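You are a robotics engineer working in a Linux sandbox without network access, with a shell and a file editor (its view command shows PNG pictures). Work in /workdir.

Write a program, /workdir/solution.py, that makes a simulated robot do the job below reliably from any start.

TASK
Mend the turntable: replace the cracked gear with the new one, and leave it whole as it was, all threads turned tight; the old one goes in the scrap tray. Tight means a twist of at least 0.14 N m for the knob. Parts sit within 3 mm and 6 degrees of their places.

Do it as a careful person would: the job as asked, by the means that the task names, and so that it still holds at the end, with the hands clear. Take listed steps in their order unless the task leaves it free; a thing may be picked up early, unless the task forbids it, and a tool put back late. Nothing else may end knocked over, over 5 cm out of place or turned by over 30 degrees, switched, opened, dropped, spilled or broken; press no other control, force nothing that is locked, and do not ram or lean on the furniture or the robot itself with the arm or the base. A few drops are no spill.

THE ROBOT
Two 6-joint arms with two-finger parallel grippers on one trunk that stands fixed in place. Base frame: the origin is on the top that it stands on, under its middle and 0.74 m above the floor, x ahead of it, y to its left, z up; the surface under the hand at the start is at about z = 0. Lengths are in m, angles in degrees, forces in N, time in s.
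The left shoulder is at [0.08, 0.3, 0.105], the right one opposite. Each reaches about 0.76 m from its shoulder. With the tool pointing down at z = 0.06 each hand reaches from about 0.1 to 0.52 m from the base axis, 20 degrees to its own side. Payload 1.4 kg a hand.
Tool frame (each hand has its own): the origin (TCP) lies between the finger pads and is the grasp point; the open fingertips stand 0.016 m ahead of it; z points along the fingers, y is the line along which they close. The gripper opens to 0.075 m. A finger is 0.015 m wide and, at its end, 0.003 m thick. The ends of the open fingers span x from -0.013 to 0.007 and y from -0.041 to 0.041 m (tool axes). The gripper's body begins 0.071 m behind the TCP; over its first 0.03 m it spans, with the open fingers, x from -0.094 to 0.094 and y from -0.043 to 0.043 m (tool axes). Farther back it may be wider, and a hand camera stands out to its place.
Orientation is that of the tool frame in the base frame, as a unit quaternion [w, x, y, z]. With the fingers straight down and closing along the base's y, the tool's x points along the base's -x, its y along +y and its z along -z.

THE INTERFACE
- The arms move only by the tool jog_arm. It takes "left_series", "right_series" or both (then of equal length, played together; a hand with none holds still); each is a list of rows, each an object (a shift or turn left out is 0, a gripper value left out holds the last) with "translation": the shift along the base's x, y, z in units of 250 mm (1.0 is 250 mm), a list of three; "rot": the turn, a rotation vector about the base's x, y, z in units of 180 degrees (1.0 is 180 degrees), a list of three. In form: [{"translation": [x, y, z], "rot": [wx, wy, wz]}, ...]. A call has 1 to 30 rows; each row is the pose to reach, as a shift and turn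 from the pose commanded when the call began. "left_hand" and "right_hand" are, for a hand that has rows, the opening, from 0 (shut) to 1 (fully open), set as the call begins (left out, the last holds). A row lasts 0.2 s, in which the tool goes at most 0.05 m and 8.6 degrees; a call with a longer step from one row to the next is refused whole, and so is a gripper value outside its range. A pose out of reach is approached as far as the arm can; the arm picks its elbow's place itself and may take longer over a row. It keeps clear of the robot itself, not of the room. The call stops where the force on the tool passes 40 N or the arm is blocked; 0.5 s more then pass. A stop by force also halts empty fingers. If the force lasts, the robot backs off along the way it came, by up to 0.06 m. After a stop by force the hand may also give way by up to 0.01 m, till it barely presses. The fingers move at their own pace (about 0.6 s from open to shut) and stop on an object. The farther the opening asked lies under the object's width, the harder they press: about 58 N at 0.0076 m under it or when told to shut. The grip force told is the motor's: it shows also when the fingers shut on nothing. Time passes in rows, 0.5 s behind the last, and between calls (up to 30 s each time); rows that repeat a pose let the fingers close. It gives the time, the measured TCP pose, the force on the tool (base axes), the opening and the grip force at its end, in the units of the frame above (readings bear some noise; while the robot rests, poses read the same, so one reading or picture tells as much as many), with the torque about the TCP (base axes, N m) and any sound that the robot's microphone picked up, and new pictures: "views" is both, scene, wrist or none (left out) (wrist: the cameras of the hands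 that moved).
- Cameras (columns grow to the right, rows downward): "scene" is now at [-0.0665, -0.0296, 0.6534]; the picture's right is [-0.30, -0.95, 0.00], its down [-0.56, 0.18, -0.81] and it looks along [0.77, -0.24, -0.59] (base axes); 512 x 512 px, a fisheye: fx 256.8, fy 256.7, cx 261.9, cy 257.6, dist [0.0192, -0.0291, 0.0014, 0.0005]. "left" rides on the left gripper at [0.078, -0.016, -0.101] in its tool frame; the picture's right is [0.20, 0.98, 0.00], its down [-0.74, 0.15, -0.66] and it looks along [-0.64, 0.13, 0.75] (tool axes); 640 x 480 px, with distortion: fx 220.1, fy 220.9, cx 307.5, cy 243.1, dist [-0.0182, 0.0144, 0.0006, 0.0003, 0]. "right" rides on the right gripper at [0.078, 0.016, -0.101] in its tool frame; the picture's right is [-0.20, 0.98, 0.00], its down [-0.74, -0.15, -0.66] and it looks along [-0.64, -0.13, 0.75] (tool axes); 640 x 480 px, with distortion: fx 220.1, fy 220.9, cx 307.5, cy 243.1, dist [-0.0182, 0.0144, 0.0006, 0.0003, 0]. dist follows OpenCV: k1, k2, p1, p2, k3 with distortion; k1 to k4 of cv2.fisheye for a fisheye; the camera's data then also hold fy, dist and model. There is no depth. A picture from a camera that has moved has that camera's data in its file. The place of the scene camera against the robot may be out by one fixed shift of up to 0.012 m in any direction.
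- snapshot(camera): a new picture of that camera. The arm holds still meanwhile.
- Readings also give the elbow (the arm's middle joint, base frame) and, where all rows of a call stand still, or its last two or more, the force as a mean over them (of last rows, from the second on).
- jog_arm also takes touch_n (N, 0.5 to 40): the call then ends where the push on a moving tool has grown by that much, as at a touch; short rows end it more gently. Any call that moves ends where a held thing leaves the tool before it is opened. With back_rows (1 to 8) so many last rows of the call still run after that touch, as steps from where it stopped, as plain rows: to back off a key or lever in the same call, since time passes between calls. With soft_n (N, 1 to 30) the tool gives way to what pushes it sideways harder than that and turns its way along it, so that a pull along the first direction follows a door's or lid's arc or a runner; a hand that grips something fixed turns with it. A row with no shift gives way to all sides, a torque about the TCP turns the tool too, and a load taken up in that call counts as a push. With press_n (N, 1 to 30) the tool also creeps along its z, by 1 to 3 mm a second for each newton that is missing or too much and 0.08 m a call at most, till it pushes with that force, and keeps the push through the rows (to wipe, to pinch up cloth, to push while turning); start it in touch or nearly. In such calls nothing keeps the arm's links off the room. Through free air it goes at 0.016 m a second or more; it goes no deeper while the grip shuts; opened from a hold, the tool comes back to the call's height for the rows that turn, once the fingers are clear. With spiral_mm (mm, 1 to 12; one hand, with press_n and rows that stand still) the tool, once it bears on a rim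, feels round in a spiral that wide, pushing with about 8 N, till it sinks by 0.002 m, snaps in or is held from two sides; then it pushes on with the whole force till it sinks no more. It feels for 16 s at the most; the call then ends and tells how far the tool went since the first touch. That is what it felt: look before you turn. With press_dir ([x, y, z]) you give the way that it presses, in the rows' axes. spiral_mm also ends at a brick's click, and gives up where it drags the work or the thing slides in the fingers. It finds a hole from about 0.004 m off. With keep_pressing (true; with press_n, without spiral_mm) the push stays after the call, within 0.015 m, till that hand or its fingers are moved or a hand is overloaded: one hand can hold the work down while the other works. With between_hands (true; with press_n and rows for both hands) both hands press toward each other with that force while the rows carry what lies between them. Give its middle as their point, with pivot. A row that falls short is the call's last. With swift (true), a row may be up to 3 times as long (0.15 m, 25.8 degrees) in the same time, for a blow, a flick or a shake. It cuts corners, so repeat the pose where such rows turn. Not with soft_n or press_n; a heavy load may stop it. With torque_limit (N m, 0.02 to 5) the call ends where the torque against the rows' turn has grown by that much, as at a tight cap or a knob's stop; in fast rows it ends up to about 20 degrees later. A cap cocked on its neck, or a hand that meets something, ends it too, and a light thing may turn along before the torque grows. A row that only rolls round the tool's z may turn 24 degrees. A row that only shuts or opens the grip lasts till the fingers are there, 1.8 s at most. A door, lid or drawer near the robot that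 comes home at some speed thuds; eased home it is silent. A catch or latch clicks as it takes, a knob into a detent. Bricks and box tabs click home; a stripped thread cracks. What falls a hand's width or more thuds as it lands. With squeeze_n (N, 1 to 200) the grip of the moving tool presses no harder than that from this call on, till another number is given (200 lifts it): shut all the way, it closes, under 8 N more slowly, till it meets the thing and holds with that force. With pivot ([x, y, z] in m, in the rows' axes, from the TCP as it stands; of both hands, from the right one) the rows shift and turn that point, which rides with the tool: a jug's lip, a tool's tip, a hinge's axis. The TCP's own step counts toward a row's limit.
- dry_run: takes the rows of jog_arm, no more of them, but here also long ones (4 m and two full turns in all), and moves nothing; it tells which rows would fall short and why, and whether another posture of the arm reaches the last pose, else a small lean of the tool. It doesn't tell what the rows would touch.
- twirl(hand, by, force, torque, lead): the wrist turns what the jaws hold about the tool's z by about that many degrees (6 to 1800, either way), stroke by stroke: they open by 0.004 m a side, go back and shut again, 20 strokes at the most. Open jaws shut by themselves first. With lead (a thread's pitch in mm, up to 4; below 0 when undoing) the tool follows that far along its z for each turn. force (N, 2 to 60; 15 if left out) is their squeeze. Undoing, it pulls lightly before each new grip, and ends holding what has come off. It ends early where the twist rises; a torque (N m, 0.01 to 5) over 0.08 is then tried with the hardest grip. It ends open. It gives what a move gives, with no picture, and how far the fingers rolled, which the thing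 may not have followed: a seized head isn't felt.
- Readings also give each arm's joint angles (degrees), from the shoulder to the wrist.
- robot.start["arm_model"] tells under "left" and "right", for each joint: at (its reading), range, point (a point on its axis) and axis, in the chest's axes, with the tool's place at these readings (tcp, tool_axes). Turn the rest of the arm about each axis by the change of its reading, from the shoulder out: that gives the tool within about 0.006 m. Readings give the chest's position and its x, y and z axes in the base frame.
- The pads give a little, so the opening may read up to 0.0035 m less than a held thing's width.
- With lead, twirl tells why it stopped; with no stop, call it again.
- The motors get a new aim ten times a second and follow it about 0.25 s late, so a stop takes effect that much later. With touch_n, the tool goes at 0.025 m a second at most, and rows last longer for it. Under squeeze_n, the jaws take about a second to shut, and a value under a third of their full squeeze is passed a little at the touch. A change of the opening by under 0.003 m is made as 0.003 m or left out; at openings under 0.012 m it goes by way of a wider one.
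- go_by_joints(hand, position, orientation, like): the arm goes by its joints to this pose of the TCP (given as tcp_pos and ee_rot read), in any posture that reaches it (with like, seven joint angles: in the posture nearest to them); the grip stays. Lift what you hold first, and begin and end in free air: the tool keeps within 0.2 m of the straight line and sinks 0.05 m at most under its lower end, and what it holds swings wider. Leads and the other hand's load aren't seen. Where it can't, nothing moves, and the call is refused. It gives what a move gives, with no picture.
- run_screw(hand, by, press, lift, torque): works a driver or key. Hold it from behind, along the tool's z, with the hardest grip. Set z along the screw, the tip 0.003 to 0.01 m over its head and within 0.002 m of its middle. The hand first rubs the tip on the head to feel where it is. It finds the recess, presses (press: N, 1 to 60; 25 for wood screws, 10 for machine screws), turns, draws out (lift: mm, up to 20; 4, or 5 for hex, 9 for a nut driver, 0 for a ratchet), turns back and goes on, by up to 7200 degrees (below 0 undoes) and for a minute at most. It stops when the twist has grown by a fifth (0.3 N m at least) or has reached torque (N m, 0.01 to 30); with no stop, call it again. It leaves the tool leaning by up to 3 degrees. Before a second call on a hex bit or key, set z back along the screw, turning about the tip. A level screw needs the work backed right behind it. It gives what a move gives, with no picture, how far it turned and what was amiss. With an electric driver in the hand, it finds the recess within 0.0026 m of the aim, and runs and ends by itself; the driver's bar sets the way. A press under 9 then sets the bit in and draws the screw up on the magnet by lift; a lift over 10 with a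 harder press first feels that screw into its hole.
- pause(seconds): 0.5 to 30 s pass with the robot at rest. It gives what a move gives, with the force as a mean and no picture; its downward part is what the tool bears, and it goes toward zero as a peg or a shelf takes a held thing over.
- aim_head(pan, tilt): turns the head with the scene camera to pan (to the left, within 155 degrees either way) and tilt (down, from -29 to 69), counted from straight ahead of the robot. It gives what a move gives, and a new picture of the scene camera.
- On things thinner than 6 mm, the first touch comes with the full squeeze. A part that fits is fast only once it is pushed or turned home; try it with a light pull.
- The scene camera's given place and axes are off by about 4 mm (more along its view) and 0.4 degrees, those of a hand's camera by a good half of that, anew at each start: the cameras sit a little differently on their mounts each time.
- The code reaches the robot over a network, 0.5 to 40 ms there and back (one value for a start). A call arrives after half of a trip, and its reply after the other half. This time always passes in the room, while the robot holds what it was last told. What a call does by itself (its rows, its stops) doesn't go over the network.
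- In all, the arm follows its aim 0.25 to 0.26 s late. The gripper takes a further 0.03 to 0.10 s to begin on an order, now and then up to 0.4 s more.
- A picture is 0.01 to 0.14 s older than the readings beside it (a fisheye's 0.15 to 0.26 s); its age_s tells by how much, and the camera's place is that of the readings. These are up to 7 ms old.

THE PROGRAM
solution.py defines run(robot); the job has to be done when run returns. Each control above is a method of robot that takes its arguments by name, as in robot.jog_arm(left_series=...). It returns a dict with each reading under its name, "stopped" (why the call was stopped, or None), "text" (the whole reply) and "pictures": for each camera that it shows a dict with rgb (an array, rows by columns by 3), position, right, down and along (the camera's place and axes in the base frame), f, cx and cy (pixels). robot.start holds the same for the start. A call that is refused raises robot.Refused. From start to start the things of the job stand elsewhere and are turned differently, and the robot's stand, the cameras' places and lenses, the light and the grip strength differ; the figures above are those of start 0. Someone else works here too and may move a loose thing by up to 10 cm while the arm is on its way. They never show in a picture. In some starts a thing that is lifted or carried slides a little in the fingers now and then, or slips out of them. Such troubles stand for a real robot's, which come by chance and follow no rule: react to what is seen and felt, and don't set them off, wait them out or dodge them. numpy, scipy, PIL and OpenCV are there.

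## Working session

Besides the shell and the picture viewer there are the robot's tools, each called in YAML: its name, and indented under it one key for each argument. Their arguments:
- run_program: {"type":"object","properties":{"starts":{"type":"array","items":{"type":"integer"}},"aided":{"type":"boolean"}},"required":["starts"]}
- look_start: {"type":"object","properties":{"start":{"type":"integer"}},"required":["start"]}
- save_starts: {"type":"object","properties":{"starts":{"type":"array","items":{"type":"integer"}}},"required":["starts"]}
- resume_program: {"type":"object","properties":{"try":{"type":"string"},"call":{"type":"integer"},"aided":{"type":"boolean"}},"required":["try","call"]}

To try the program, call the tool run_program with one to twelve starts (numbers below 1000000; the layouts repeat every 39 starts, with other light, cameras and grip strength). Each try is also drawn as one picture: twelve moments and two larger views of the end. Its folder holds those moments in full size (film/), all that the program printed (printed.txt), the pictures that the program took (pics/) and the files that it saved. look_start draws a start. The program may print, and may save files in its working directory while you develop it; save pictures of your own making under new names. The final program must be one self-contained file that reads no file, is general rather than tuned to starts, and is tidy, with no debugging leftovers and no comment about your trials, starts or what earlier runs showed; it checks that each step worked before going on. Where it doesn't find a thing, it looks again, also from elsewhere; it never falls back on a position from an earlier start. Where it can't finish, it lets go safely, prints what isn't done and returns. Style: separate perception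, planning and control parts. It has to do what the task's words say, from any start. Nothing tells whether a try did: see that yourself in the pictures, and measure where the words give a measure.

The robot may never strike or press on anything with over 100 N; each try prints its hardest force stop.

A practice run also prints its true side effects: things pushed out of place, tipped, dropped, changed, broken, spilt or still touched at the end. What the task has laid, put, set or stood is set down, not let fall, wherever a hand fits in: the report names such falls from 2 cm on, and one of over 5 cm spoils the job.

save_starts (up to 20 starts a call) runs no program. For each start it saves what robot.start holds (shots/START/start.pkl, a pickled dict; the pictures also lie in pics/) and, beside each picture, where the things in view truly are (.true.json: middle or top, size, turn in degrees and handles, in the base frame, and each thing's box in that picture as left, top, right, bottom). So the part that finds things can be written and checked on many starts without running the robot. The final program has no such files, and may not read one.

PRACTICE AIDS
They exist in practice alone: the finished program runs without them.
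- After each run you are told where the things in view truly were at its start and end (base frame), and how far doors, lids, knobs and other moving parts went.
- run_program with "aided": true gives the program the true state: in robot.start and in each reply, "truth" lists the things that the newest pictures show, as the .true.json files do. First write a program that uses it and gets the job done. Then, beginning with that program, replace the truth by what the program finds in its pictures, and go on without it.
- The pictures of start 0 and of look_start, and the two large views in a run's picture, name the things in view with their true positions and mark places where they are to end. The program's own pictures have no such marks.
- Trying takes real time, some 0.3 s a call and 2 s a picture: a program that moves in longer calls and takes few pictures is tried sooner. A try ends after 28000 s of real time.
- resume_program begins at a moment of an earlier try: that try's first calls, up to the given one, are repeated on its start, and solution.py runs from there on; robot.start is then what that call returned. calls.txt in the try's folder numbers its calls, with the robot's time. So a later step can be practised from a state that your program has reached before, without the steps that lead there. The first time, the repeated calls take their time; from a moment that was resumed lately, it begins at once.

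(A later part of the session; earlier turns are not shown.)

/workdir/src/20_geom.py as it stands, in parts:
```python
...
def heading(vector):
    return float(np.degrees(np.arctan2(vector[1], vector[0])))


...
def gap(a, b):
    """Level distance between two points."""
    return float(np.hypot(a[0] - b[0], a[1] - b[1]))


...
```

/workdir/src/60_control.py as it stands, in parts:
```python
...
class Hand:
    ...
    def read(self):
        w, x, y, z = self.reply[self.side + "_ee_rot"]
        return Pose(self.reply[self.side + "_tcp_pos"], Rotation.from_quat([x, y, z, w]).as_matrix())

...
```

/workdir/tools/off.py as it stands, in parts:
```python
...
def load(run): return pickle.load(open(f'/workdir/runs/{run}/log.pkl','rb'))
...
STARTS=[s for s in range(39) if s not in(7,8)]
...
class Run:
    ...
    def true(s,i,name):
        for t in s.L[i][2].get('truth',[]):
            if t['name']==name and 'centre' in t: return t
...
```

```bash
cd /workdir && cat tools/x12.py && cat tools/x6.py && head -70 runs/066_start17/dev.txt | cut -c1-220
```

```text
_steps=Repair.steps
def _inject(self):
    w,P,hand=self.work,self.planner,self.hand; gear=w.new_gear; sgn=1 if hand.side=='right' else -1
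    rng=np.random.default_rng(int(abs(self.robot.start['right_tcp_pos'][0]*1e5+self.robot.start['left_tcp_pos'][2]*1e6+hand.reply['time']*100)))
    az=sgn*rng.uniform(-10,75); home=gear.pose
    self.pick(gear); self.measure_grip()
    if self.grip.tilt<SQUARE_GRIP: self.park(); self.pick(gear); self.measure_grip()
    for r in (0.105,0.115,0.13):
        point=w.foot+direction(az)*r
        stance=self.go_over(P.set_downs(gear,self.grip,self.outline(),point,False),0.03)
        if stance: break
    self.set_down(stance); self.measure(gear,0.03)
    for _ in range(3):
        if gap(gear.pose.p,w.foot)<0.066: break
        hand.set_fingers(0); stance=self.go_over(P.draws(gear),0.03)
        if not stance: break
        hand.glide([stance.shifted(UP*0.02)],pace=0.012); hand.settle(stance.shifted(UP*0.005),0.002); hand.lower(stance.p[2]-0.012)
        hand.nudge(-direction(P.azimuth(gear.pose.p))*(gap(gear.pose.p,w.foot)-0.055+0.005),press_n=6,press_dir=[0,0,-1])
        hand.nudge(UP*0.03); self.rise(); self.measure(gear,0.08)
    t=self.robot.thing('new gear'); print('INJECTED az %.0f reach %.3f'%(P.azimuth(gear.pose.p),gap(gear.pose.p,w.foot)),t and t['centre'])
    hand.set_fingers(0.04); next(self.lookouts(),None)
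    gear.pose=level(w.foot+direction(P.azimuth(gear.pose.p)+20*sgn)*0.14); gear.fallen=False
def _steps2(self):
    s=_steps(self); return s[:1]+[('inject',lambda:_inject(self)),('pick again',lambda:(self.pick(self.work.new_gear),print('PICKED',self.robot.thing('new gear')['centre']),self.park()))]
Repair.steps=_steps2
_attempt=Repair.attempt
def _logged(self,name,step):
    robot=self.robot; w=self.work; names=[n for n,_ in self.steps()]
    def one():
        say('>> STEP',name,robot.n,'%.0fs'%self.hand.reply['time'])
        if name in names and names.index(name)>0: checkpoint(self,robot,names.index(name))
        try: step()
        except (Setback,robot.Refused) as e: say('>> SETBACK',robot.n,e); raise
    ok=_attempt(self,name,one)
    say('>',*['%s %s'%(p.name[:5],p.pose and fmt(p.pose)) for p in (w.knob,w.platter,w.old_gear,w.new_gear)],'tray',w.tray and fmt(w.tray),'housing',w.housing and fmt(w.housing))
    return ok
Repair.attempt=_logged
_mg=Handler.measure_grip
def _mg2(self):
    g=self.grip; _mg(self); r=None if g is self.grip else 1; t=self.robot.thing(self.load.name.replace('platter','marker platter')); say('> grip',self.load.name,r is not None,fmt(self.grip),'at',fmt(self.load.pose),t and (t['centre'],t['yaw'],t['tilt'])); return r
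Handler.measure_grip=_mg2
_me=Handler.measure
def _me2(self,part,search):
    r=_me(self,part,search); t=self.robot.thing(part.name.replace('platter','marker platter')); say('> measure',part.name,r,fmt(part.pose),t and (t['centre'],t['yaw'],t['tilt'])); return r
Handler.measure=_me2
_run=run
def run(robot):
    robot=Tap(robot)
    try:
        if not robot.resumed: return _run(robot)
        job,first=restore(robot,*robot.resumed); steps=job.steps()[first:]
        while steps and job.attempt(*steps[0]): del steps[0]
        job.withdraw(); print('left',[n for n,_ in steps])
    finally: _save()
>> STEP survey the bench 0 0s
  #1 aim_head 1.8s pan=-39.466 tilt=60 [400.1 -296.5 131.3 | -0.5 -0.5 0.5] F [0.0, 0.5, 0.0] Mz 0.0 w 75.0 0.0
  #4 3.3s series=4 [333.3 -296.6 153.6 | -0.0 -0.3 0.3] F [5.0, -0.9, 1.8] Mz -0.03 w 75.0 0.0
  #6 5.5s series=8 [285.0 -151.1 151.0 | 33.8 0.3 0.5] F [-3.9, -3.3, -2.9] Mz 0.1 w 75.0 0.1
  #7 6.4s series=2 [285.0 -151.1 151.0 | 33.8 0.2 0.4] F [-3.0, -1.6, -1.1] Mz 0.08 w 75.0 0.1
  #9 9.4s series=11 [281.9 -158.3 148.8 | 102.6 1.2 3.1] F [4.0, 2.2, 1.5] Mz -0.06 w 75.0 0.1
  #10 10.4s series=2 [282.0 -158.3 148.7 | 102.8 1.2 3.2] F [3.6, 3.4, 2.3] Mz -0.07 w 75.0 0.0
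  #12 13.3s series=11 [293.9 -147.2 195.9 | 34.5 -10.6 1.0] F [4.1, 2.6, 2.5] Mz 0.07 w 75.0 0.1
  #13 14.3s series=2 [294.0 -147.1 196.0 | 34.1 -10.8 1.0] F [3.2, 2.7, 3.2] Mz 0.1 w 75.0 0.1
  #15 17.3s series=11 [279.9 -157.9 149.2 | -36.6 2.1 -3.2] F [4.8, 3.0, 2.6] Mz 0.06 w 75.0 0.1
  #16 18.2s series=2 [280.0 -157.7 149.2 | -36.7 2.1 -3.2] F [1.4, 1.1, 0.3] Mz 0.07 w 75.0 0.2
  #18 21.2s series=11 [278.2 -159.3 140.6 | 32.2 4.0 0.6] F [-1.5, -1.5, 0.8] Mz -0.03 w 75.0 0.1
  #19 22.2s series=2 [278.3 -159.5 140.6 | 32.4 4.0 0.5] F [-3.0, -1.6, 0.1] Mz -0.02 w 75.0 0.0
> knob [292.5 -152.6 88.0 | 0.0 0.0 0.0] platt [292.5 -152.6 66.0 | -0.5 0.0 0.0] crack None new g [177.5 -201.9 0.6 | 4.4 1.0 0.4] tray [342.2 -389.9 0.0 | 130.0 0.0 0.0] housing [292.5 -152.6 0.0 | 0.0 0.0 0.0]
>> STEP inject 21 22s
>> CHECKPOINT 21 1
  #22 23.9s series=1 hand=0.507 [278.4 -158.8 139.7 | 32.6 4.2 0.5] F [-4.0, -4.1, -2.7] Mz -0.04 w 37.9 0.1
  #23 dry_run every row is in reach
  #24 27.1s series=11 [164.8 -214.7 70.0 | 99.3 2.5 3.7] F [2.4, 2.6, 1.5] Mz -0.06 w 37.9 0.1
> measure new gear True [177.9 -200.5 2.4 | 4.4 0.4 0.1] ([0.163, -0.2, 0.01], 88.0, 0)
  #26 28.5s series=3 [165.7 -212.8 46.4 | 99.2 2.2 3.4] F [-0.9, 0.7, 1.8] Mz -0.02 w 37.9 0.1
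> measure new gear False [177.9 -200.5 2.4 | 4.4 0.4 0.1] ([0.171, -0.246, 0.01], 88.0, 0)
> measure new gear True [186.5 -247.0 0.0 | 4.1 -0.3 0.6] ([0.172, -0.248, 0.01], 88.0, 0)
  #29 30.2s series=3 [166.8 -212.8 74.5 | 99.4 2.0 3.1] F [-0.4, 0.4, -2.2] Mz -0.04 w 37.9 0.0
  #30 30.9s series=1 hand=0.507 [166.5 -213.1 74.6 | 99.4 2.1 3.2] F [0.3, -0.4, -3.3] Mz -0.04 w 37.9 0.0
  #31 dry_run every row is in reach
  #32 35.2s series=20 [192.4 -268.4 77.6 | 30.3 2.9 -6.0] F [2.1, -0.5, 3.0] Mz -0.02 w 37.9 0.1 stops so far: 1, the hardest at 57 N stopped in row 15: the force on the tool passed its limit at 57 N (the readings are fr
>> SETBACK 32 the arm was stopped on its way
  #33 36.2s series=1 hand=0.719 [192.1 -267.2 78.5 | 29.8 3.2 -5.4] F [-2.8, -0.6, -1.8] Mz 0.07 w 54.0 0.0 stops so far: 1, the hardest at 57 N
  #34 37.2s series=2 [192.1 -265.6 88.9 | 29.4 3.4 -4.9] F [-3.3, -0.4, -2.7] Mz 0.06 w 54.0 0.2 stops so far: 1, the hardest at 57 N
>> STEP inject 34 37s
>> CHECKPOINT 34 1
  #35 38.1s series=1 hand=0.507 [191.7 -265.5 89.5 | 29.4 3.5 -4.9] F [-1.8, -1.1, -2.3] Mz 0.05 w 37.9 0.1 stops so far: 1, the hardest at 57 N
  #36 dry_run every row is in reach
  #37 41.3s series=11 [171.2 -246.1 70.3 | -37.2 3.2 -1.6] F [2.2, 0.8, -0.1] Mz 0.06 w 37.9 0.0 stops so far: 1, the hardest at 57 N
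> measure new gear True [190.7 -282.4 2.2 | 3.9 -0.0 -0.3] ([0.178, -0.281, 0.01], 87.0, 0)
  #39 42.4s series=1 hand=0.507 [171.3 -246.1 70.1 | -37.6 3.2 -1.6] F [2.0, 1.7, 0.2] Mz 0.05 w 37.9 0.1 stops so far: 1, the hardest at 57 N
  #40 dry_run right hand would fall short: row 13 (row 13: the arm would meet the robot's body; short by 0.005 m and 0.0 degrees; another posture of the arm reaches the last pose)
  #41 dry_run right hand would fall short: row 13 (row 13: the arm would meet the robot's body; short by 0.005 m and 0.0 degrees; another posture of the arm reaches the last pose)
  #42 dry_run right hand would fall short: row 12 (row 12: the arm would meet the robot's body; short by 0.005 m and 0.0 degrees; another posture of the arm reaches the last pose)
  #43 dry_run right hand would fall short: row 13 (row 13: the arm would meet the robot's body; short by 0.005 m and 0.0 degrees; another posture of the arm reaches the last pose)
  #44 dry_run right hand would fall short: row 7, 8, 9, 10 (row 7: the arm would meet the robot's body; short by 0.002 m and 3.0 degrees; no clear posture reaches the last pose from here; it does with the tool turned by 
  #45 dry_run right hand would fall short: row 8, 9, 10, 11 (row 8: the arm would meet the robot's body; short by 0.006 m and 0.0 degrees; no clear posture reaches the last pose from here; it does with the tool turned by
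  #46 dry_run right hand would fall short: row 11, 12, 13, 14 (row 11: the arm would meet the robot's body; short by 0.006 m and 0.0 degrees; no clear posture reaches the last pose from here; it does with the tool turned
  #47 dry_run right hand would fall short: row 8, 9, 10, 11 (row 8: the arm would meet the robot's body; short by 0.006 m and 0.0 degrees; no clear posture reaches the last pose from here; it does with the tool turned by
  #48 dry_run every row is in reach
  #49 45.1s series=4 [173.8 -278.5 72.3 | -24.1 4.4 -0.5] F [-2.1, 1.3, -2.6] Mz -0.08 w 37.9 0.1 stops so far: 1, the hardest at 57 N
> measure new gear True [191.0 -283.8 1.2 | 4.0 -0.0 -0.5] ([0.178, -0.281, 0.01], 87.0, 0)
  #51 46.6s series=3 [173.8 -279.5 48.2 | -23.2 4.4 -0.6] F [2.0, 0.1, 1.0] Mz -0.06 w 37.9 0.1 stops so far: 1, the hardest at 57 N
> measure new gear True [191.5 -283.4 0.4 | 4.1 -0.0 -0.6] ([0.178, -0.281, 0.01], 87.0, 0)
  #53 48.5s series=6 [176.1 -280.3 29.8 | -22.5 3.9 -0.3] F [0.2, 0.1, 2.3] Mz -0.02 w 37.9 0.0 stops so far: 1, the hardest at 57 N
  #54 49.4s series=1 hand=0.0 [176.2 -280.0 29.3 | -22.4 4.1 -0.4] F [-2.4, -1.7, 2.2] Mz -0.07 w 19.6 59.0 stops so far: 1, the hardest at 57 N
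  #55 52.0s series=7 touch_n=25 [178.7 -279.9 71.9 | -22.3 3.8 -0.3] F [0.7, 0.7, -3.6] Mz -0.03 w 19.6 59.3 stops so far: 1, the hardest at 57 N
> grip new gear True [-0.5 -0.8 27.4 | -26.6 -0.2 1.0] at [194.1 -283.6 43.0 | 4.6 -0.5 -0.8] ([0.18, -0.281, 0.052], 88.0, 0)
  #57 dry_run right hand would fall short: row 6, 7, 8, 9, 10, 11 (row 6: the arm would meet the robot's body; short by 0.008 m and 5.0 degrees; no clear posture reaches the last pose from here; it does with the tool tur
  #58 dry_run right hand would fall short: row 10, 11, 12, 13, 14 (row 10: the arm would meet the robot's body; short by 0.026 m and 0.0 degrees; no clear posture reaches the last pose from here; it does with the tool tu
  #59 dry_run right hand would fall short: row 9, 10, 11, 12, 13 (row 9: the arm would meet the robot's body; short by 0.015 m and 0.0 degrees; no clear posture reaches the last pose from here; it does with the tool turn
  #60 dry_run right hand would fall short: row 10, 11, 12, 13, 14 (row 10: the arm would meet the robot's body; short by 0.026 m and 0.0 degrees; no clear posture reaches the last pose from here; it does with the tool tu
  #61 dry_run right hand would fall short: row 5, 6, 7, 8, 9, 10 (row 5: the arm would meet the robot's body; short by 0.003 m and 0.0 degrees; no clear posture reaches the last pose from here; it does with the tool turn
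  #62 dry_run right hand would fall short: row 8, 9, 10 (row 8: the arm would meet the robot's body; short by 0.019 m and 0.0 degrees; no clear posture reaches the last pose from here; it does with the tool turned by [-1
  #63 dry_run right hand would fall short: row 11, 12, 13 (row 11: the arm would meet the robot's body; short by 0.019 m and 0.0 degrees; no clear posture reaches the last pose from here; it does with the tool turned by 
  #64 dry_run right hand would fall short: row 11, 12, 13 (row 11: the arm would meet the robot's body; short by 0.019 m and 0.0 degrees; no clear posture reaches the last pose from here; it does with the tool turned by 
  #65 dry_run right hand would fall short: row 11, 12, 13 (row 11: the arm would meet the robot's body; short by 0.019 m and 0.0 degrees; no clear posture reaches the last pose from here; it does with the tool turned by 
  #66 dry_run right hand would fall short: row 12, 13, 14 (row 12: the arm would meet the robot's body; short by 0.019 m and 0.0 degrees; no clear posture reaches the last pose from here; it does with the tool turned by 
  #67 dry_run right hand would fall short: row 6, 7, 8, 9, 10, 11, 12, 13, 14 (row 6: the arm would meet the robot's body; short by 0.004 m and 5.0 degrees; no clear posture reaches the last pose from here)
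  #68 dry_run right hand would fall short: row 11, 12, 13, 14, 15 (row 11: the arm would meet the robot's body; short by 0.022 m and 0.0 degrees; no clear posture reaches the last pose from here)
  #69 dry_run right hand would fall short: row 10, 11, 12, 13, 14 (row 10: the arm would meet the robot's body; short by 0.012 m and 0.0 degrees; no clear posture reaches the last pose from here)
  #70 dry_run right hand would fall short: row 11, 12, 13, 14, 15 (row 11: the arm would meet the robot's body; short by 0.022 m and 0.0 degrees; no clear posture reaches the last pose from here)
  #71 dry_run right hand would fall short: row 7, 8, 9, 10, 11 (row 7: the arm would meet the robot's body; short by 0.024 m and 0.0 degrees; no clear posture reaches the last pose from here)
  #72 dry_run every row is in reach
```

```bash
cd /workdir && cat src/40_work.py && cat tools/off.py && cat tools/clear.py
```

```text
class Workplace:
    """What is known of the bench within one arm's reach: where it is bare, and what stands on it."""
    STEP, HALF = 0.004, 0.68

    def __init__(self, foot):
        self.foot = foot
        self.cells = plane_grid(Pose(foot), self.HALF, self.STEP)
        self.explained = np.zeros(self.cells.shape[:2], bool)
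        mast_foot, shoulder = Solid(Pose(), (0.065,), 0.08), Solid(Pose(foot), (0.085,), 0.08)
        self.overhangs = [mast_foot, shoulder]
        self.robot_parts = [mast_foot, Solid(Pose(), (0.03,), 0.6),
                            Solid(Pose(foot), (0.04, 0.1), 0.012), Solid(Pose(foot), (0.04,), 0.06)]
        self.housing = self.tray = None
        self.knob, self.platter = Part("knob", KNOB, "red"), Part("platter", PLATTER, "white")
        self.old_gear, self.new_gear = Part("cracked gear", GEAR, "tan"), Part("new gear", GEAR, "white")

    def learn(self, view):
        bare = (view.sample(view.colours["bench"] * view.shown, self.cells) > 0.7).astype(np.uint8)
        _, patches, sizes, _ = cv2.connectedComponentsWithStats(cv2.morphologyEx(bare, cv2.MORPH_OPEN, np.ones((3, 3))))
        self.explained |= (patches > 0) & (sizes[patches, cv2.CC_STAT_AREA] > 150)

    def solids(self, without=None):
        """The known things, apart from one part."""
        found = list(self.robot_parts)
        if self.housing:
            found += [Solid(self.housing, FLANGES[:2], FLANGES[2]), Solid(self.housing, HOUSING[:2], HOUSING[2]),
                      Solid(self.housing, (0.07,), GEAR_TRAIN_TOP), Solid(self.housing, (0.005,), SPINDLE_TOP)]
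        if self.tray:
            found += [Solid(self.tray, TRAY[:2], TRAY_FLOOR), Solid(self.tray, TRAY[:2], TRAY[2], wall=0.006)]
        for part in (self.knob, self.platter, self.old_gear, self.new_gear):
            if part.pose and part is not without:
                found += part.solids()
        return found

    def heights(self, without=None, reserved=()):
        """A height for each cell. What was never seen bare and is no known thing is taken to rise steeply."""
        for solid in self.solids():
            self.explained |= solid.outside(self.cells) < 0.01
        depth = ndimage.distance_transform_edt(ndimage.binary_opening(~self.explained)) * self.STEP
        heights = np.where(depth > 0, np.minimum(0.02 + 3 * depth, 0.3), 0)
        for solid in self.solids(without) + list(reserved):
            heights = np.maximum(heights, solid.heights(self.cells))
        return heights

    def support(self, point, part):
        """The height of what a part would rest on at a point."""
        return max(solid.heights(point) for solid in self.solids(part))

    def lookup(self, grid, points):
        index = np.round((points[:, :2] - self.foot[:2] + self.HALF) / self.STEP).astype(int)
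        return grid[tuple(np.clip(index, 0, len(grid) - 1).T)]

    def spots(self, part, view):
        """Rough poses at which a wide view may show a part on the bench."""
        centre, search = (self.foot, 0.55) if view.fisheye else (at_height(view.pose.p, 0), 0.3)
        return [spot for spot in part.spot(view, centre, search)
                if view.shows(spot.p) and all(solid.outside(spot.p) > 0 for solid in self.robot_parts)]

    def locate(self, part, view, search):
        """A part's pose in a close view, near its last one or on any surface that it may have fallen on; or None."""
        levels = [0.0]
        if gap(part.pose.p, self.housing.p) < 0.2:
            levels = [KNOB.seat + 0.004, PLATTER.seat + PLATTER.face, GEAR.seat + 0.006, HOUSING[2], 0.0]
        if part.kind is not KNOB:
            frames = [level(at_height(part.pose.p, z), part.pose.yaw) for z in levels
                      if abs(z - part.pose.p[2]) > 0.006 or part.pose.tilt > 3]
            leaning = part.kind is GEAR and part.fallen and find_fallen_gear(view, part.pose.p, search, part.colour)
            return leaning or part.find(view, [part.pose] + frames, search)
        if not part.fallen:
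            return part.find(view, [part.pose], search)
        poses = (part.find(view, knob_rests(at_height(part.pose.p, z)), search) for z in levels)
        for footing in map(knob_footing, filter(None, poses)):
            if abs(self.support(footing, part) - footing[2]) < 0.011:
                return level(footing)
        return None

    def forget(self, point, radius):
        self.explained &= Solid(Pose(point), (radius,), 0).outside(self.cells) > 0
import glob,pickle,sys,os,json
_src=''.join(open(f).read() for f in sorted(glob.glob('/workdir/src/*.py')))
exec(compile(_src,'src','exec'))
from PIL import Image
np.set_printoptions(precision=4,suppress=True,linewidth=200)
def fmt(T): return '[%.1f %.1f %.1f | %.1f %.1f %.1f]'%(*(T.p*1e3),*Rotation.from_matrix(T.R@(FINGERS_DOWN if T.R[2,2]<0 else np.eye(3))).as_euler('ZYX',degrees=True))
def load(run): return pickle.load(open(f'/workdir/runs/{run}/log.pkl','rb'))
def shot(s): return pickle.load(open(f'/workdir/shots/{s}/start.pkl','rb'))
def truth(s):
    th={}
    for c in ('scene','left','right'):
        for t in json.load(open(f'/workdir/shots/{s}/pics/000_{c}.true.json'))['things']:
            if 'centre' in t and (t['name']!='leaflet' or 'leaflet' not in th or abs(t['centre'][1]-th['marker platter']['centre'][1])<abs(th['leaflet']['centre'][1]-th['marker platter']['centre'][1])): th[t['name']]=t
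    return th
STARTS=[s for s in range(39) if s not in(7,8)]
def show(rows,name='a'):
    W=max(sum(i.shape[1] for i in r) for r in rows)
    out=[]
    for r in rows:
        H=max(i.shape[0] for i in r); r=[np.pad(i if i.ndim==3 else np.dstack([i]*3),((0,H-i.shape[0]),(0,0),(0,0))) for i in r]
        x=np.hstack(r); out.append(np.pad(x,((0,0),(0,W-x.shape[1]),(0,0))))
    Image.fromarray(np.clip(np.vstack(out),0,255).astype(np.uint8)).save(f'/workdir/view/{name}.png')
def top(v,frame,half,step): return v.sample(v.rgb,plane_grid(frame,half,step))[::-1,::-1].copy()
class Run:
    def __init__(s,name,side=None,cal=5):
        s.L=L=load(name)
        s.side=side or [l[1]['camera'] for l in L if l[0]=='snapshot' and l[1]['camera']!='scene'][0]
        s.snaps=[i for i,l in enumerate(L) if l[0]=='snapshot' and l[1]['camera']==s.side]
        s.m=ArmModel(L[0][2],s.side); t=truth(int(name.split('start')[1])%39)['marker platter']
        s.platter=level(at_height(t['centre'],PLATTER.seat),t['yaw']+90); S=[]
        for i in s.snaps[(2 if int(name[:3])>23 else 0):][:cal]:
            v=s.view(i); p=find_platter(v,[s.platter],0.06)
            if p is None: continue
            S.append((s.q(i),v.told,v.pose.inverse()@p)); s.platter=s.m.calibrate(S,s.platter)
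    def rep(s,i):
        while s.side+'_joint angles' not in s.L[i][2]: i-=1
        return s.L[i][2]
    def q(s,i): return np.array(s.rep(i)[s.side+'_joint angles'])[JOINTS]
    def tool(s,i):
        r=s.rep(i); w,x,y,z=r[s.side+'_ee_rot']; return s.m.error(s.q(i))@Pose(r[s.side+'_tcp_pos'],Rotation.from_quat([x,y,z,w]).as_matrix())
    def view(s,i):
        P=s.L[i][2]['pictures']
        if s.side not in P: return View(P['scene'])
        v=View(P[s.side]); v.pose=s.m.error(s.q(i))@v.told@s.m.mount_error; return v
    def true(s,i,name):
        for t in s.L[i][2].get('truth',[]):
            if t['name']==name and 'centre' in t: return t
import re
def parse(s):
    a=[float(x) for x in re.findall(r'-?[\d.]+',s)]; return Pose(np.array(a[:3])*1e-3,Rotation.from_euler('ZYX',a[3:6],degrees=True).as_matrix())
def events(run,pat):
    """(index of the picture's call, line) for the dev lines that match"""
    L=load(run); n=0; out=[]
    for l in open(f'/workdir/runs/{run}/dev.txt'):
        m=re.match(r'  #(\d+)',l)
        if m: n=int(m.group(1))
        elif re.search(pat,l):
            i=n+1
            while i<len(L) and L[i][0]=='snapshot' and L[i][1]['camera']=='scene': i+=1
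            out.append((i,l.strip()))
    return out
def state(run,n):
    class U(pickle.Unpickler):
        def persistent_load(s,n): return None if n=='robot' else globals()[n]
    return U(open(f'/workdir/runs/{run}/state_{n}.pkl','rb')).load()[0]
def states(run): return sorted(int(f.split('_')[-1][:-4]) for f in glob.glob(f'/workdir/runs/{run}/state_*.pkl'))
def chart(job,marks=(),without=None,k=2):
    w=job.work; h=w.heights(without); im=cv2.applyColorMap(np.uint8(np.clip(h/0.2,0,1)**0.7*255),cv2.COLORMAP_TURBO)[...,::-1].copy()
    for p in list(marks)+[w.foot]:
        i,j=np.round((p[:2]-w.foot[:2]+w.HALF)/w.STEP).astype(int); cv2.circle(im,(int(j),int(i)),2,(255,255,255),-1)
    c=len(im)//2; im=im[c-30:c+135,c-100:c+120][::-1,::-1]
    return cv2.resize(im,None,fx=k,fy=k,interpolation=cv2.INTER_NEAREST)
def scenes(L): return [i for i,l in enumerate(L) if 'scene' in (l[2].get('pictures') or {})]
# per run: what bystanders moved, and the least true clearance of a parked part from the leaflet / housing
exec(open('/workdir/tools/off.py').read())
TASK=('new gear','cracked gear','knob','marker platter','idler wheel')
for d in sorted(glob.glob(f'/workdir/runs/{sys.argv[1]}_*')):
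    run=d.split('/')[-1]; L=load(run); first={}; moved={}; clear={}; now={}
    for l in L:
        for t in l[2].get('truth',[]) or []:
            if 'centre' not in t: continue
            c=np.array(t['centre']); n=t['name']
            if n not in TASK:
                ks=[k for k in first if k[0]==n and np.linalg.norm(first[k]-c)<(0.15 if n=='scrap tray' else 0.06)]
                if not ks: ks=[(n,len(first))]; first[ks[0]]=c
                moved[ks[0]]=max(moved.get(ks[0],0),np.linalg.norm(c-first[ks[0]])); now[ks[0]]=t
            elif n in('knob','marker platter') and c[2]<0.013:
                r=0.072 if n!='knob' else 0.015
                for k,o in now.items():
                    g=Solid(level(o['centre'],o['yaw']),tuple(np.array(o['size'][:2])/2),0).outside(c)-r
                    if g<clear.get(n,(9,))[0]: clear[n]=(g,k[0])
    print(run[9:],*['MOVED %s %.0f;'%(k[0],v*1e3) for k,v in moved.items() if v>0.0015],*['%s %.0f %s;'%(n[-7:],g*1e3,o) for n,(g,o) in clear.items() if g<0.03])
```

```bash
cd /workdir && ls runs/066_start17 | head -30; cat runs/066_start17/printed.txt | tail -20 | cut -c1-300; grep -n "#32 " runs/066_start17/dev.txt; sed -n 30,36p runs/066_start17/calls.txt | cut -c1-400; python3 - <<'E'
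exec(open('/workdir/tools/off.py').read())
L=load('066_start17')
print(L[32][2]['text'][:1500])
print(L[31][2]['text'][:600])
E
```

```text
calls.txt
dev.txt
film
film.png
log.pkl
pics
printed.txt
solution.py
state_21.pkl
state_34.pkl
state_812.pkl
state_852.pkl
state_892.pkl
state_93.pkl
state_934.pkl
state_976.pkl
Trouble at 'inject': the arm was stopped on its way.
INJECTED az 8 reach 0.059 [0.107, -0.289, 0.01]
Trouble at 'pick again': the new gear was not found at rest within reach.
Trouble at 'pick again': the new gear was not found at rest within reach.
Trouble at 'pick again': the new gear was not found at rest within reach.
Trouble at 'pick again': the new gear was not found at rest within reach.
Trouble at 'pick again': the new gear was not found at rest within reach.
Trouble at 'pick again': the new gear was not found at rest within reach.
Not done: pick again.
27:  #32 35.2s series=20 [192.4 -268.4 77.6 | 30.3 2.9 -6.0] F [2.1, -0.5, 3.0] Mz -0.02 w 37.9 0.1 stops so far: 1, the hardest at 57 N stopped in row 15: the force on the tool passed its limit at 57 N (the readings are from after the stop); the commanded pose is now the measured one
30 30.9 s jog_arm
31 31.3 s dry_run
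32 35.2 s jog_arm
33 36.2 s jog_arm
34 37.2 s jog_arm
35 38.1 s jog_arm
36 38.6 s dry_run
time: 35.2
left_tcp_pos: [0.3994, 0.2968, 0.1186]
left_ee_rot: [0.004, -0.003, 1.0, -0.005]
left_contact_force: [-0.1, -0.3, -0.2]
left_moment: [0.02, -0.02, -0.02]
left_width: 0.075
left_gripper_force: 0.1
left_joint angles: [0.2, 24.6, 0.0, 76.0, 79.0, 89.4, 0.6]
left_elbow: [0.1901, 0.2991, 0.345]
right_tcp_pos: [0.1924, -0.2684, 0.0776]
right_ee_rot: [-0.011, -0.262, 0.963, -0.057]
right_contact_force: [2.1, -0.5, 3.0]
right_moment: [-0.28, 0.91, -0.02]
right_width: 0.0379
right_gripper_force: 0.1
right_joint angles: [23.4, -18.2, 0.0, 131.4, 68.9, 96.3, -6.9]
right_elbow: [0.0029, -0.3249, 0.356]
right joints allow a turn about the tool's z of: [140.0, -110.0]
chest position: [0.0002, 0.0001, 0.1049]
chest axes: [[1.0, 0.0, 0.0], [0.0, 1.0, 0.0], [0.0, 0.0, 1.0]]
head pan, tilt: [-39.5, 60.1]
stops so far: 1, the hardest at 57 N
stopped in row 15 (right hand): the force on the tool passed its limit at 57 N (the readings are from after the stop); the commanded pose is now the measured one
every row is in reach
```

```bash
cd /workdir && cat src/50_arm.py
```

```text
# ---------------------------------------------------------------- planning

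JOINTS = [0, 1, 3, 4, 5, 6]


class ArmModel:
    """Kinematics of one arm, with the errors of its joint readings and of its camera mount."""

    def __init__(self, start, side):
        model = start["arm_model"][side]
        chest = Pose(start["chest position"], np.array(start["chest axes"]).T)
        self.home = np.array(model["at"])[JOINTS]
        self.limits = np.array(model["range"])[JOINTS]
        self.points = chest.apply(np.array(model["point"])[JOINTS])
        axes = np.array(model["axis"])[JOINTS] @ chest.R.T
        self.axes = axes / np.linalg.norm(axes, axis=1, keepdims=True)
        self.home_tool = chest @ Pose(model["tcp"], Rotation.from_matrix(np.array(model["tool_axes"]).T).as_matrix())
        self.foot = at_height(self.points[0], 0)
        self.offsets = np.zeros(6)
        self.mount_error = Pose()

    def links(self, joints):
        frames = [Pose()]
        for point, axis, angle in zip(self.points, self.axes, joints - self.home):
            R = turn(axis * angle)
            frames.append(frames[-1] @ Pose(point - R @ point, R))
        return frames

    def limbs(self, joints):
        """Points round each of the arm's straight parts."""
        spine = [self.foot] + [frame.apply(point) for frame, point in zip(self.links(joints), self.points)]
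        box = 0.03 * np.mgrid[-1:2:2, -1:2:2, -1:2:2].reshape(3, -1).T
        return [np.r_[a + box, b + box] for a, b in zip(spine, spine[1:])]

    def forward(self, joints):
        return self.links(joints)[-1] @ self.home_tool

    def error(self, joints):
        """The motion that takes a pose of the hand as it is read to where it truly is."""
        return self.links(joints + self.offsets)[-1] @ self.links(joints)[-1].inverse()

    def camera(self, joints, told):
        """Where the hand's camera truly is."""
        return self.error(joints) @ told @ self.mount_error

    def solve(self, tool):
        """Joint readings that truly bring the tool to a pose, and how far they stay inside their ranges."""
        azimuth = heading(tool.p - self.foot)
        joints = self.home.copy()
        joints[0] += (azimuth - heading(self.home_tool.p - self.foot)) * self.axes[0, 2]
        joints[1:4] = 10, 105, 65
        joints[5] += wrap(tool_yaw(tool) - azimuth) * self.axes[5, 2]
        for _ in range(25):
            frames = self.links(joints + self.offsets)
            now = frames[-1] @ self.home_tool
            miss = np.r_[tool.p - now.p, np.radians(turn_vector(tool.R @ now.R.T))]
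            if np.abs(miss).max() < 1e-5:
                return joints, np.minimum(joints - self.limits[:, 0], self.limits[:, 1] - joints).min()
            axes = np.array([frame.R @ axis for frame, axis in zip(frames, self.axes)])
            arms = now.p - np.array([frame.apply(point) for frame, point in zip(frames, self.points)])
            step = np.degrees(np.linalg.lstsq(np.c_[np.cross(axes, arms), axes].T, miss, rcond=1e-4)[0])
            joints += step * min(1.0, 25 / np.abs(step).max())
        return joints, -90.0

    def as_read(self, tool):
        """The pose that is read when the tool truly stands at this one."""
        joints, slack = self.solve(tool)
        return self.forward(joints) if slack > -90 else tool

    def calibrate(self, sightings, platter):
        """Fit the errors, and the place of the level platter, to its poses as the camera saw them."""
        def apply(x):
            self.offsets = x[:6]
            self.mount_error = Pose(x[6:9] * 1e-3, turn(x[9:12]))
            return level(platter.p + np.r_[x[12:14], 0] * 1e-3, platter.yaw + x[14])

        def misfit(x):
            frame = apply(x)
            rows = [x[:12] / [0.7, 1, 1, 1.5, 3, 3, 3, 3, 3, 0.25, 0.25, 0.25]]
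            for joints, told, seen in sightings:
                modelled, measured = self.camera(joints, told), frame @ seen.inverse()
                rows += [(modelled.p - measured.p) / 0.0004, turn_vector(modelled.R @ measured.R.T) / 0.12]
            return np.concatenate(rows)

        return apply(least_squares(misfit, np.zeros(15), loss="soft_l1", f_scale=2.5).x)
```

```bash
cd /workdir && python3 - <<'E'
exec(open('/workdir/tools/off.py').read())
L=load('066_start1')
last={}
for i,l in enumerate(L):
    for t in l[2].get('truth',[]) or []:
        if 'centre' in t and 'finger' in t['name'] and t['centre'][1]<0:
            k=t['name']; v=(t['centre'],t['yaw'],t['tilt'],t['size'])
            if last.get(k)!=v: print(i,l[0],k,v)
            last[k]=v
E
grep -n "STEP\|SETBACK\|INJ" runs/066_start1/dev.txt | cut -c1-150
```

```text
0 start gripper finger ([0.377, -0.615, 0.043], -100.0, 0, [0.022, 0.034, 0.086])
986 jog_arm gripper finger ([0.392, -0.565, 0.008], 85.0, 97, [0.022, 0.034, 0.086])
1:>> STEP survey the bench 0 0s
15:>> STEP inject 21 22s
80:>> SETBACK 84 the arm was stopped on its way
84:>> STEP inject 87 66s
137:>> SETBACK 138 the arm was stopped on its way
140:>> STEP inject 140 76s
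951:>> SETBACK 961 the new gear was not found at rest within reach
954:>> STEP inject 963 201s
1416:>> SETBACK 1435 the new gear was not found at rest within reach
1419:>> STEP inject 1437 321s
1873:>> SETBACK 1901 the new gear was not found at rest within reach
1876:>> STEP inject 1903 441s
2330:>> SETBACK 2367 the new gear was not found at rest within reach
```

```bash
cd /workdir && sed -n 70,960p runs/066_start1/dev.txt | grep -v "dry_run" | cut -c1-170 | awk 'NR<=95'
```

```text
  #76 52.0s series=10 [140.4 -216.9 61.3 | -45.5 2.0 -27.0] F [-3.1, -1.5, -1.8] Mz 0.07 w 0.0 42.6
  #77 53.1s series=3 [138.2 -219.3 47.3 | -46.4 2.3 -28.0] F [-1.1, -0.4, 1.6] Mz 0.04 w 0.0 42.6
  #78 54.8s series=6 [136.1 -218.9 31.7 | -46.9 2.4 -28.1] F [1.2, 0.3, 7.0] Mz 0.08 w 0.0 42.4
  #79 55.7s series=2 [136.2 -218.8 31.8 | -46.9 2.4 -28.1] F [-2.1, -1.8, 3.7] Mz 0.06 w 0.0 42.9
  #80 57.4s series=6 [139.2 -218.1 32.2 | -47.2 2.3 -27.2] F [0.8, -0.5, 1.5] Mz 0.05 w 0.0 42.5
  #81 58.6s series=6 touch_n=9 [132.4 -219.1 32.4 | -47.5 3.5 -28.8] F [-0.4, -0.4, -2.0] Mz 0.05 w 0.0 42.3 stopped in row 3: TOUCH; aim on line
  #82 60.9s series=13 press_n=6 press_dir=[0, 0, -1] [105.7 -238.3 31.3 | -48.9 4.4 -28.8] F [7.0, 4.3, 15.0] Mz -0.03 w 0.0 42.6 right hand out of reach, approached as f
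  #83 61.9s series=9 [106.1 -238.1 31.7 | -48.8 4.3 -28.4] F [2.6, 1.2, 2.6] Mz -0.1 w 0.0 42.6 right hand out of reach, approached as far as the arm can: row 2 (row 2: t
  #84 62.6s series=4 touch_n=25 [106.1 -238.1 31.7 | -48.8 4.3 -28.4] F [2.1, 2.7, 2.5] Mz -0.06 w 0.0 42.8 right hand out of reach, approached as far as the arm can: row
>> SETBACK 84 the arm was stopped on its way
  #85 63.5s series=1 hand=0.6 [115.1 -235.1 30.9 | -48.6 3.2 -25.9] F [0.1, 0.1, 1.2] Mz 0.01 w 19.5 0.0 stops so far: 1, the hardest at 40 N stopped in row 1: the force 
  #86 64.7s series=3 touch_n=25 [115.5 -233.0 36.1 | -48.5 3.7 -26.5] F [-2.0, -3.9, -1.4] Mz 0.09 w 19.5 0.0 stops so far: 1, the hardest at 40 N
  #87 65.5s series=3 [115.8 -233.1 37.8 | -48.5 3.7 -26.6] F [-0.3, -1.9, -2.0] Mz 0.03 w 19.5 0.0 right hand out of reach, approached as far as the arm can: row 1 (row 1
>> STEP inject 87 66s
>> CHECKPOINT 87 1
  #88 66.4s series=1 hand=0.56 [122.9 -228.2 34.2 | -49.1 3.2 -24.8] F [2.4, 0.6, -2.7] Mz 0.07 w 42.1 0.1 stops so far: 1, the hardest at 40 N
  #138 73.6s series=6 [125.3 -227.5 51.7 | -47.2 2.8 -20.5] F [0.4, -0.9, 1.4] Mz 0.1 w 42.5 0.0 stops so far: 2, the hardest at 40 N stopped in row 3: the arm was blocke
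>> SETBACK 138 the arm was stopped on its way
  #139 74.5s series=1 hand=0.78 [130.1 -225.7 49.2 | -47.6 2.1 -19.4] F [3.0, 0.8, 0.8] Mz 0.03 w 58.5 0.0 stops so far: 2, the hardest at 40 N
  #140 75.7s series=3 [131.9 -225.6 67.8 | -47.8 2.1 -19.2] F [0.5, -0.6, -2.4] Mz 0.09 w 58.5 0.1 stops so far: 2, the hardest at 40 N
>> STEP inject 140 76s
>> CHECKPOINT 140 1
  #141 76.7s series=1 hand=0.56 [131.7 -225.2 68.1 | -47.8 2.0 -19.0] F [0.9, -1.2, -1.4] Mz 0.08 w 42.5 0.1 stops so far: 2, the hardest at 40 N
  #206 87.0s series=8 [123.1 -234.1 69.3 | -3.4 18.5 -0.9] F [-3.8, 0.6, -1.1] Mz -0.06 w 42.5 0.0 stops so far: 2, the hardest at 40 N
> measure new gear True [98.9 -250.5 -0.7 | 12.5 0.6 -0.6] ([0.088, -0.246, 0.01], -98.0, 0)
  #208 88.1s series=1 hand=0.0 [123.6 -234.0 69.1 | -2.9 18.6 -0.5] F [2.4, 1.6, -0.2] Mz -0.06 w 0.0 44.7 stops so far: 2, the hardest at 40 N
  #227 91.5s series=1 hand=1.0 [123.7 -234.0 69.2 | -2.7 18.6 -0.5] F [-1.1, 0.6, -0.3] Mz -0.02 w 74.9 0.1 stops so far: 2, the hardest at 40 N
  #524 126.4s series=1 hand=0.0 [123.6 -233.5 69.1 | -2.4 18.6 -0.4] F [0.3, -0.9, -1.3] Mz 0.01 w 0.0 43.1 stops so far: 2, the hardest at 40 N
  #543 130.1s series=1 hand=1.0 [123.9 -233.3 69.4 | -2.2 18.5 -0.3] F [-0.6, -1.3, -0.8] Mz 0.0 w 74.9 0.1 stops so far: 2, the hardest at 40 N
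  #930 167.0s series=1 hand=0.507 [123.6 -233.2 69.1 | -2.2 18.5 -0.3] F [-0.2, 0.9, -1.1] Mz 0.0 w 37.8 0.1 stops so far: 2, the hardest at 40 N
  #938 173.1s series=9 [290.7 -293.5 135.6 | 0.4 2.9 2.0] F [-4.7, 0.9, -3.3] Mz -0.02 w 37.8 0.1 stops so far: 2, the hardest at 40 N
  #942 175.1s series=6 [250.7 -430.1 137.8 | -34.4 3.0 1.6] F [-3.4, 2.7, -1.8] Mz -0.07 w 37.8 0.1 stops so far: 2, the hardest at 40 N
  #946 178.1s series=11 [243.5 -165.7 137.0 | 36.8 3.4 1.8] F [-0.7, -1.9, -1.4] Mz 0.06 w 37.8 0.0 stops so far: 2, the hardest at 40 N
  #950 180.1s series=6 [133.6 -84.5 137.6 | 71.6 3.3 1.8] F [-1.4, -5.5, -2.8] Mz 0.03 w 37.8 0.1 stops so far: 2, the hardest at 40 N
  #953 180.9s series=1 hand=0.507 [133.6 -84.4 137.6 | 71.6 3.2 1.8] F [-1.7, -4.2, -3.1] Mz 0.11 w 37.8 0.1 stops so far: 2, the hardest at 40 N
  #955 186.3s series=14 [379.9 130.9 59.2 | 53.5 -26.4 1.5] F [-7.2, -8.5, -2.3] Mz -0.01 w 37.8 0.0 stops so far: 2, the hardest at 40 N
> measure new gear False [396.0 146.0 0.0 | 0.0 0.0 0.0] ([0.088, -0.246, 0.01], -98.0, 0)
  #958 198.2s series=30 [153.8 -514.2 105.0 | -66.5 1.1 0.6] F [0.7, 0.4, -2.3] Mz -0.07 w 37.8 0.0 stops so far: 2, the hardest at 40 N
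  #959 199.1s series=2 [141.5 -515.0 135.8 | -69.2 2.4 0.7] F [-2.1, 4.6, -2.4] Mz -0.05 w 37.8 0.0 stops so far: 2, the hardest at 40 N
>> SETBACK 961 the new gear was not found at rest within reach
  #962 200.2s series=1 hand=0.717 [141.1 -514.3 136.0 | -69.2 2.7 0.8] F [0.1, -0.3, 0.2] Mz -0.07 w 53.8 0.0 stops so far: 2, the hardest at 40 N
  #963 201.2s series=2 [141.8 -514.8 145.0 | -69.1 2.4 0.6] F [-2.0, 2.1, -3.9] Mz 0.01 w 53.8 0.1 stops so far: 2, the hardest at 40 N
>> STEP inject 963 201s
>> CHECKPOINT 963 1
  #964 202.1s series=1 hand=0.507 [142.1 -513.9 145.2 | -69.0 2.6 0.6] F [-1.7, 3.2, -2.5] Mz 0.06 w 37.8 0.1 stops so far: 2, the hardest at 40 N
  #966 211.2s series=30 [365.3 112.5 63.4 | 53.9 -26.5 0.9] F [-4.9, -6.0, -1.8] Mz -0.06 w 37.8 0.0 stops so far: 2, the hardest at 40 N
  #967 212.1s series=2 [383.1 138.1 63.5 | 54.0 -27.2 0.8] F [-7.3, -10.4, -2.4] Mz -0.02 w 37.8 0.1 stops so far: 2, the hardest at 40 N
> measure new gear False [396.0 146.0 0.0 | 0.0 0.0 0.0] ([0.088, -0.246, 0.01], -98.0, 0)
```

```bash
cd /workdir && python3 - <<'E'
exec(open('/workdir/tools/off.py').read())
from collections import defaultdict
D=defaultdict(list)
for s in STARTS:
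    th=[]
    for c in ('scene','left','right'):
        for t in json.load(open(f'/workdir/shots/{s}/pics/000_{c}.true.json'))['things']:
            if 'centre' in t and not any(o['name']==t['name'] and np.linalg.norm(np.array(o['centre'])-t['centre'])<0.01 for o in th): th.append(t)
    p=[t for t in th if t['name']=='marker platter'][0]['centre']; foot=np.array([0.08,0.3*np.sign(p[1]),0])
    for t in th:
        D[t['name']].append((gap(np.array(t['centre']),foot),heading(np.array(t['centre'])-foot)*-np.sign(p[1]),t['size'],t['centre'][2],s))
for k,v in D.items():
    r=np.array([a[0] for a in v]); az=np.array([a[1] for a in v])
    print('%-22s n=%d reach %.2f..%.2f az %.0f..%.0f size %s z %.3f'%(k,len(v),r.min(),r.max(),az.min(),az.max(),v[0][2],v[0][3]), 'near:',[(round(a[0],2),round(a[1]),a[4]) for a in sorted(v)[:4]] if r.min()<0.5 and k not in('marker platter','knob','cracked gear','idler wheel') else '')
E
```

```text
new gear               n=37 reach 0.09..0.35 az -27..87 size [0.056, 0.056, 0.02] z 0.010 near: [(0.09, 45, 32), (0.09, 45, 1), (0.11, 46, 13), (0.12, 67, 12)]
marker platter         n=37 reach 0.22..0.28 az -27..61 size [0.144, 0.14, 0.021] z 0.077 near: 
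knob                   n=37 reach 0.22..0.28 az -27..61 size [0.03, 0.03, 0.021] z 0.098 near: 
scrap tray             n=36 reach 0.17..0.41 az -26..24 size [0.11, 0.1, 0.028] z 0.014 near: [(0.17, 1, 36), (0.18, 1, 28), (0.18, -26, 23), (0.18, -1, 31)]
rubber pad             n=37 reach 0.33..0.57 az -45..49 size [0.016, 0.027, 0.024] z 0.012 near: [(0.33, -45, 4), (0.33, -45, 18), (0.37, -39, 0), (0.37, -39, 1)]
leaflet                n=40 reach 0.43..0.78 az -28..53 size [0.42, 0.193, 0.265] z 0.133 near: [(0.43, 50, 31), (0.45, -24, 30), (0.46, -28, 32), (0.47, 12, 4)]
toothed rack           n=30 reach 0.32..0.81 az -61..74 size [0.1, 0.036, 0.034] z 0.017 near: [(0.32, -61, 4), (0.32, -61, 18), (0.34, -54, 0), (0.34, -54, 1)]
pinion                 n=37 reach 0.26..0.50 az -70..68 size [0.032, 0.031, 0.018] z 0.009 near: [(0.26, -70, 4), (0.26, -70, 18), (0.28, -60, 0), (0.28, -60, 1)]
gripper finger         n=33 reach 0.40..0.64 az -52..54 size [0.022, 0.034, 0.086] z 0.043 near: [(0.4, -52, 4), (0.4, -52, 18), (0.43, -47, 0), (0.43, -47, 1)]
servo                  n=35 reach 0.33..0.58 az -75..72 size [0.04, 0.02, 0.049] z 0.025 near: [(0.33, -75, 4), (0.33, -75, 18), (0.35, -67, 0), (0.35, -67, 1)]
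slotted cover          n=4 reach 0.66..0.70 az -15..62 size [0.188, 0.058, 0.008] z 0.004 near: 
```

```bash
cd /workdir && for d in runs/066_start*; do echo "== $d"; awk '/>> STEP pick again/{c++} c==1' $d/dev.txt | grep -v dry_run | grep "measure\|SETBACK\|press_n" | head -7 | cut -c1-130; grep INJ $d/printed.txt; done
```

```text
== runs/066_start1
== runs/066_start12
> measure new gear True [95.1 -264.7 0.2 | 6.0 -2.0 1.1] ([0.092, -0.266, 0.01], 89.0, 0)
> measure new gear True [93.9 -266.1 3.1 | 5.8 0.4 -0.1] ([0.092, -0.266, 0.01], 89.0, 0)
>> SETBACK 118 the hand was stopped as it came down
INJECTED az 45 reach 0.048 [0.092, -0.266, 0.01]
== runs/066_start13
> measure new gear True [107.4 284.5 -0.0 | 1.8 0.2 -0.9] ([0.101, 0.289, 0.01], -25.0, 0)
>> SETBACK 461 the new gear was not found at rest within reach
INJECTED az -19 reach 0.048 [0.101, 0.289, 0.01]
== runs/066_start17
> measure new gear True [121.4 -290.6 0.2 | -5.1 0.9 -1.0] ([0.107, -0.289, 0.01], 78.0, 0)
>> SETBACK 810 the new gear was not found at rest within reach
INJECTED az 8 reach 0.059 [0.107, -0.289, 0.01]
== runs/066_start23
> measure new gear True [112.8 -305.1 -0.9 | 1.5 -0.7 -1.0] ([0.103, -0.305, 0.01], 113.0, 0)
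> measure new gear False [400.2 145.9 0.0 | 0.0 0.0 0.0] ([0.103, -0.305, 0.01], 113.0, 0)
>> SETBACK 454 the new gear was not found at rest within reach
INJECTED az -8 reach 0.051 [0.103, -0.305, 0.01]
== runs/066_start31
> measure new gear True [94.7 -258.8 0.6 | -4.7 0.3 0.0] ([0.092, -0.265, 0.01], 91.0, 0)
> measure new gear True [93.3 -263.7 1.9 | -4.7 0.3 0.0] ([0.092, -0.265, 0.01], 91.0, 0)
>> SETBACK 90 the hand was stopped as it came down
INJECTED az 48 reach 0.047 [0.092, -0.265, 0.01]
== runs/066_start32
> measure new gear True [106.1 313.8 -0.7 | -3.9 0.5 -0.9] ([0.111, 0.318, 0.01], -57.0, 0)
> measure new gear True [103.3 312.0 1.9 | -3.4 0.4 -1.1] ([0.111, 0.318, 0.01], -57.0, 0)
  #112 93.2s series=24 press_n=6 press_dir=[0, 0, -1] [151.4 321.3 37.5 | -69.2 1.6 -42.9] F [-28.5, -18.8, 8.1] Mz -0.82 w 0.0 42
> measure new gear True [110.9 313.4 1.3 | -1.2 0.6 -0.9] ([0.119, 0.319, 0.01], -56.0, 0)
>> SETBACK 120 the new gear was not found at rest within reach
INJECTED az 16 reach 0.046 [0.111, 0.318, 0.01]
== runs/066_start38
> measure new gear True [106.7 -273.3 0.0 | -2.2 1.5 0.6] ([0.113, -0.272, 0.01], 164.0, 0)
> measure new gear True [106.5 -276.1 2.6 | -2.1 1.1 -0.6] ([0.113, -0.272, 0.01], 164.0, 0)
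  #83 88.4s series=24 press_n=6 press_dir=[0, 0, -1] [128.1 -263.2 34.1 | 121.8 -1.7 43.9] F [-4.6, 0.7, 8.1] Mz 0.01 w 0.0 45.0 t
  #84 90.4s series=6 touch_n=25 [129.2 -270.5 60.0 | 122.3 0.1 50.4] F [-19.7, -3.1, 4.1] Mz 0.02 w 0.0 44.9 the right forearm lea
>> SETBACK 84 the arm was stopped on its way
INJECTED az 29 reach 0.053 [0.113, -0.272, 0.01]
```

```bash
cd /workdir && for b in 05[0-9] 06[0-2]; do for f in runs/${b}_*/dev.txt; do [ -f $f ] && grep -H "passed its limit\|was blocked\|leans on" $f | cut -c1-60,100-330; done; done | head -20; ls -d runs/05[0-9]_*/dev.txt runs/06[0-2]_*/dev.txt | wc -l
```

```text
88
```

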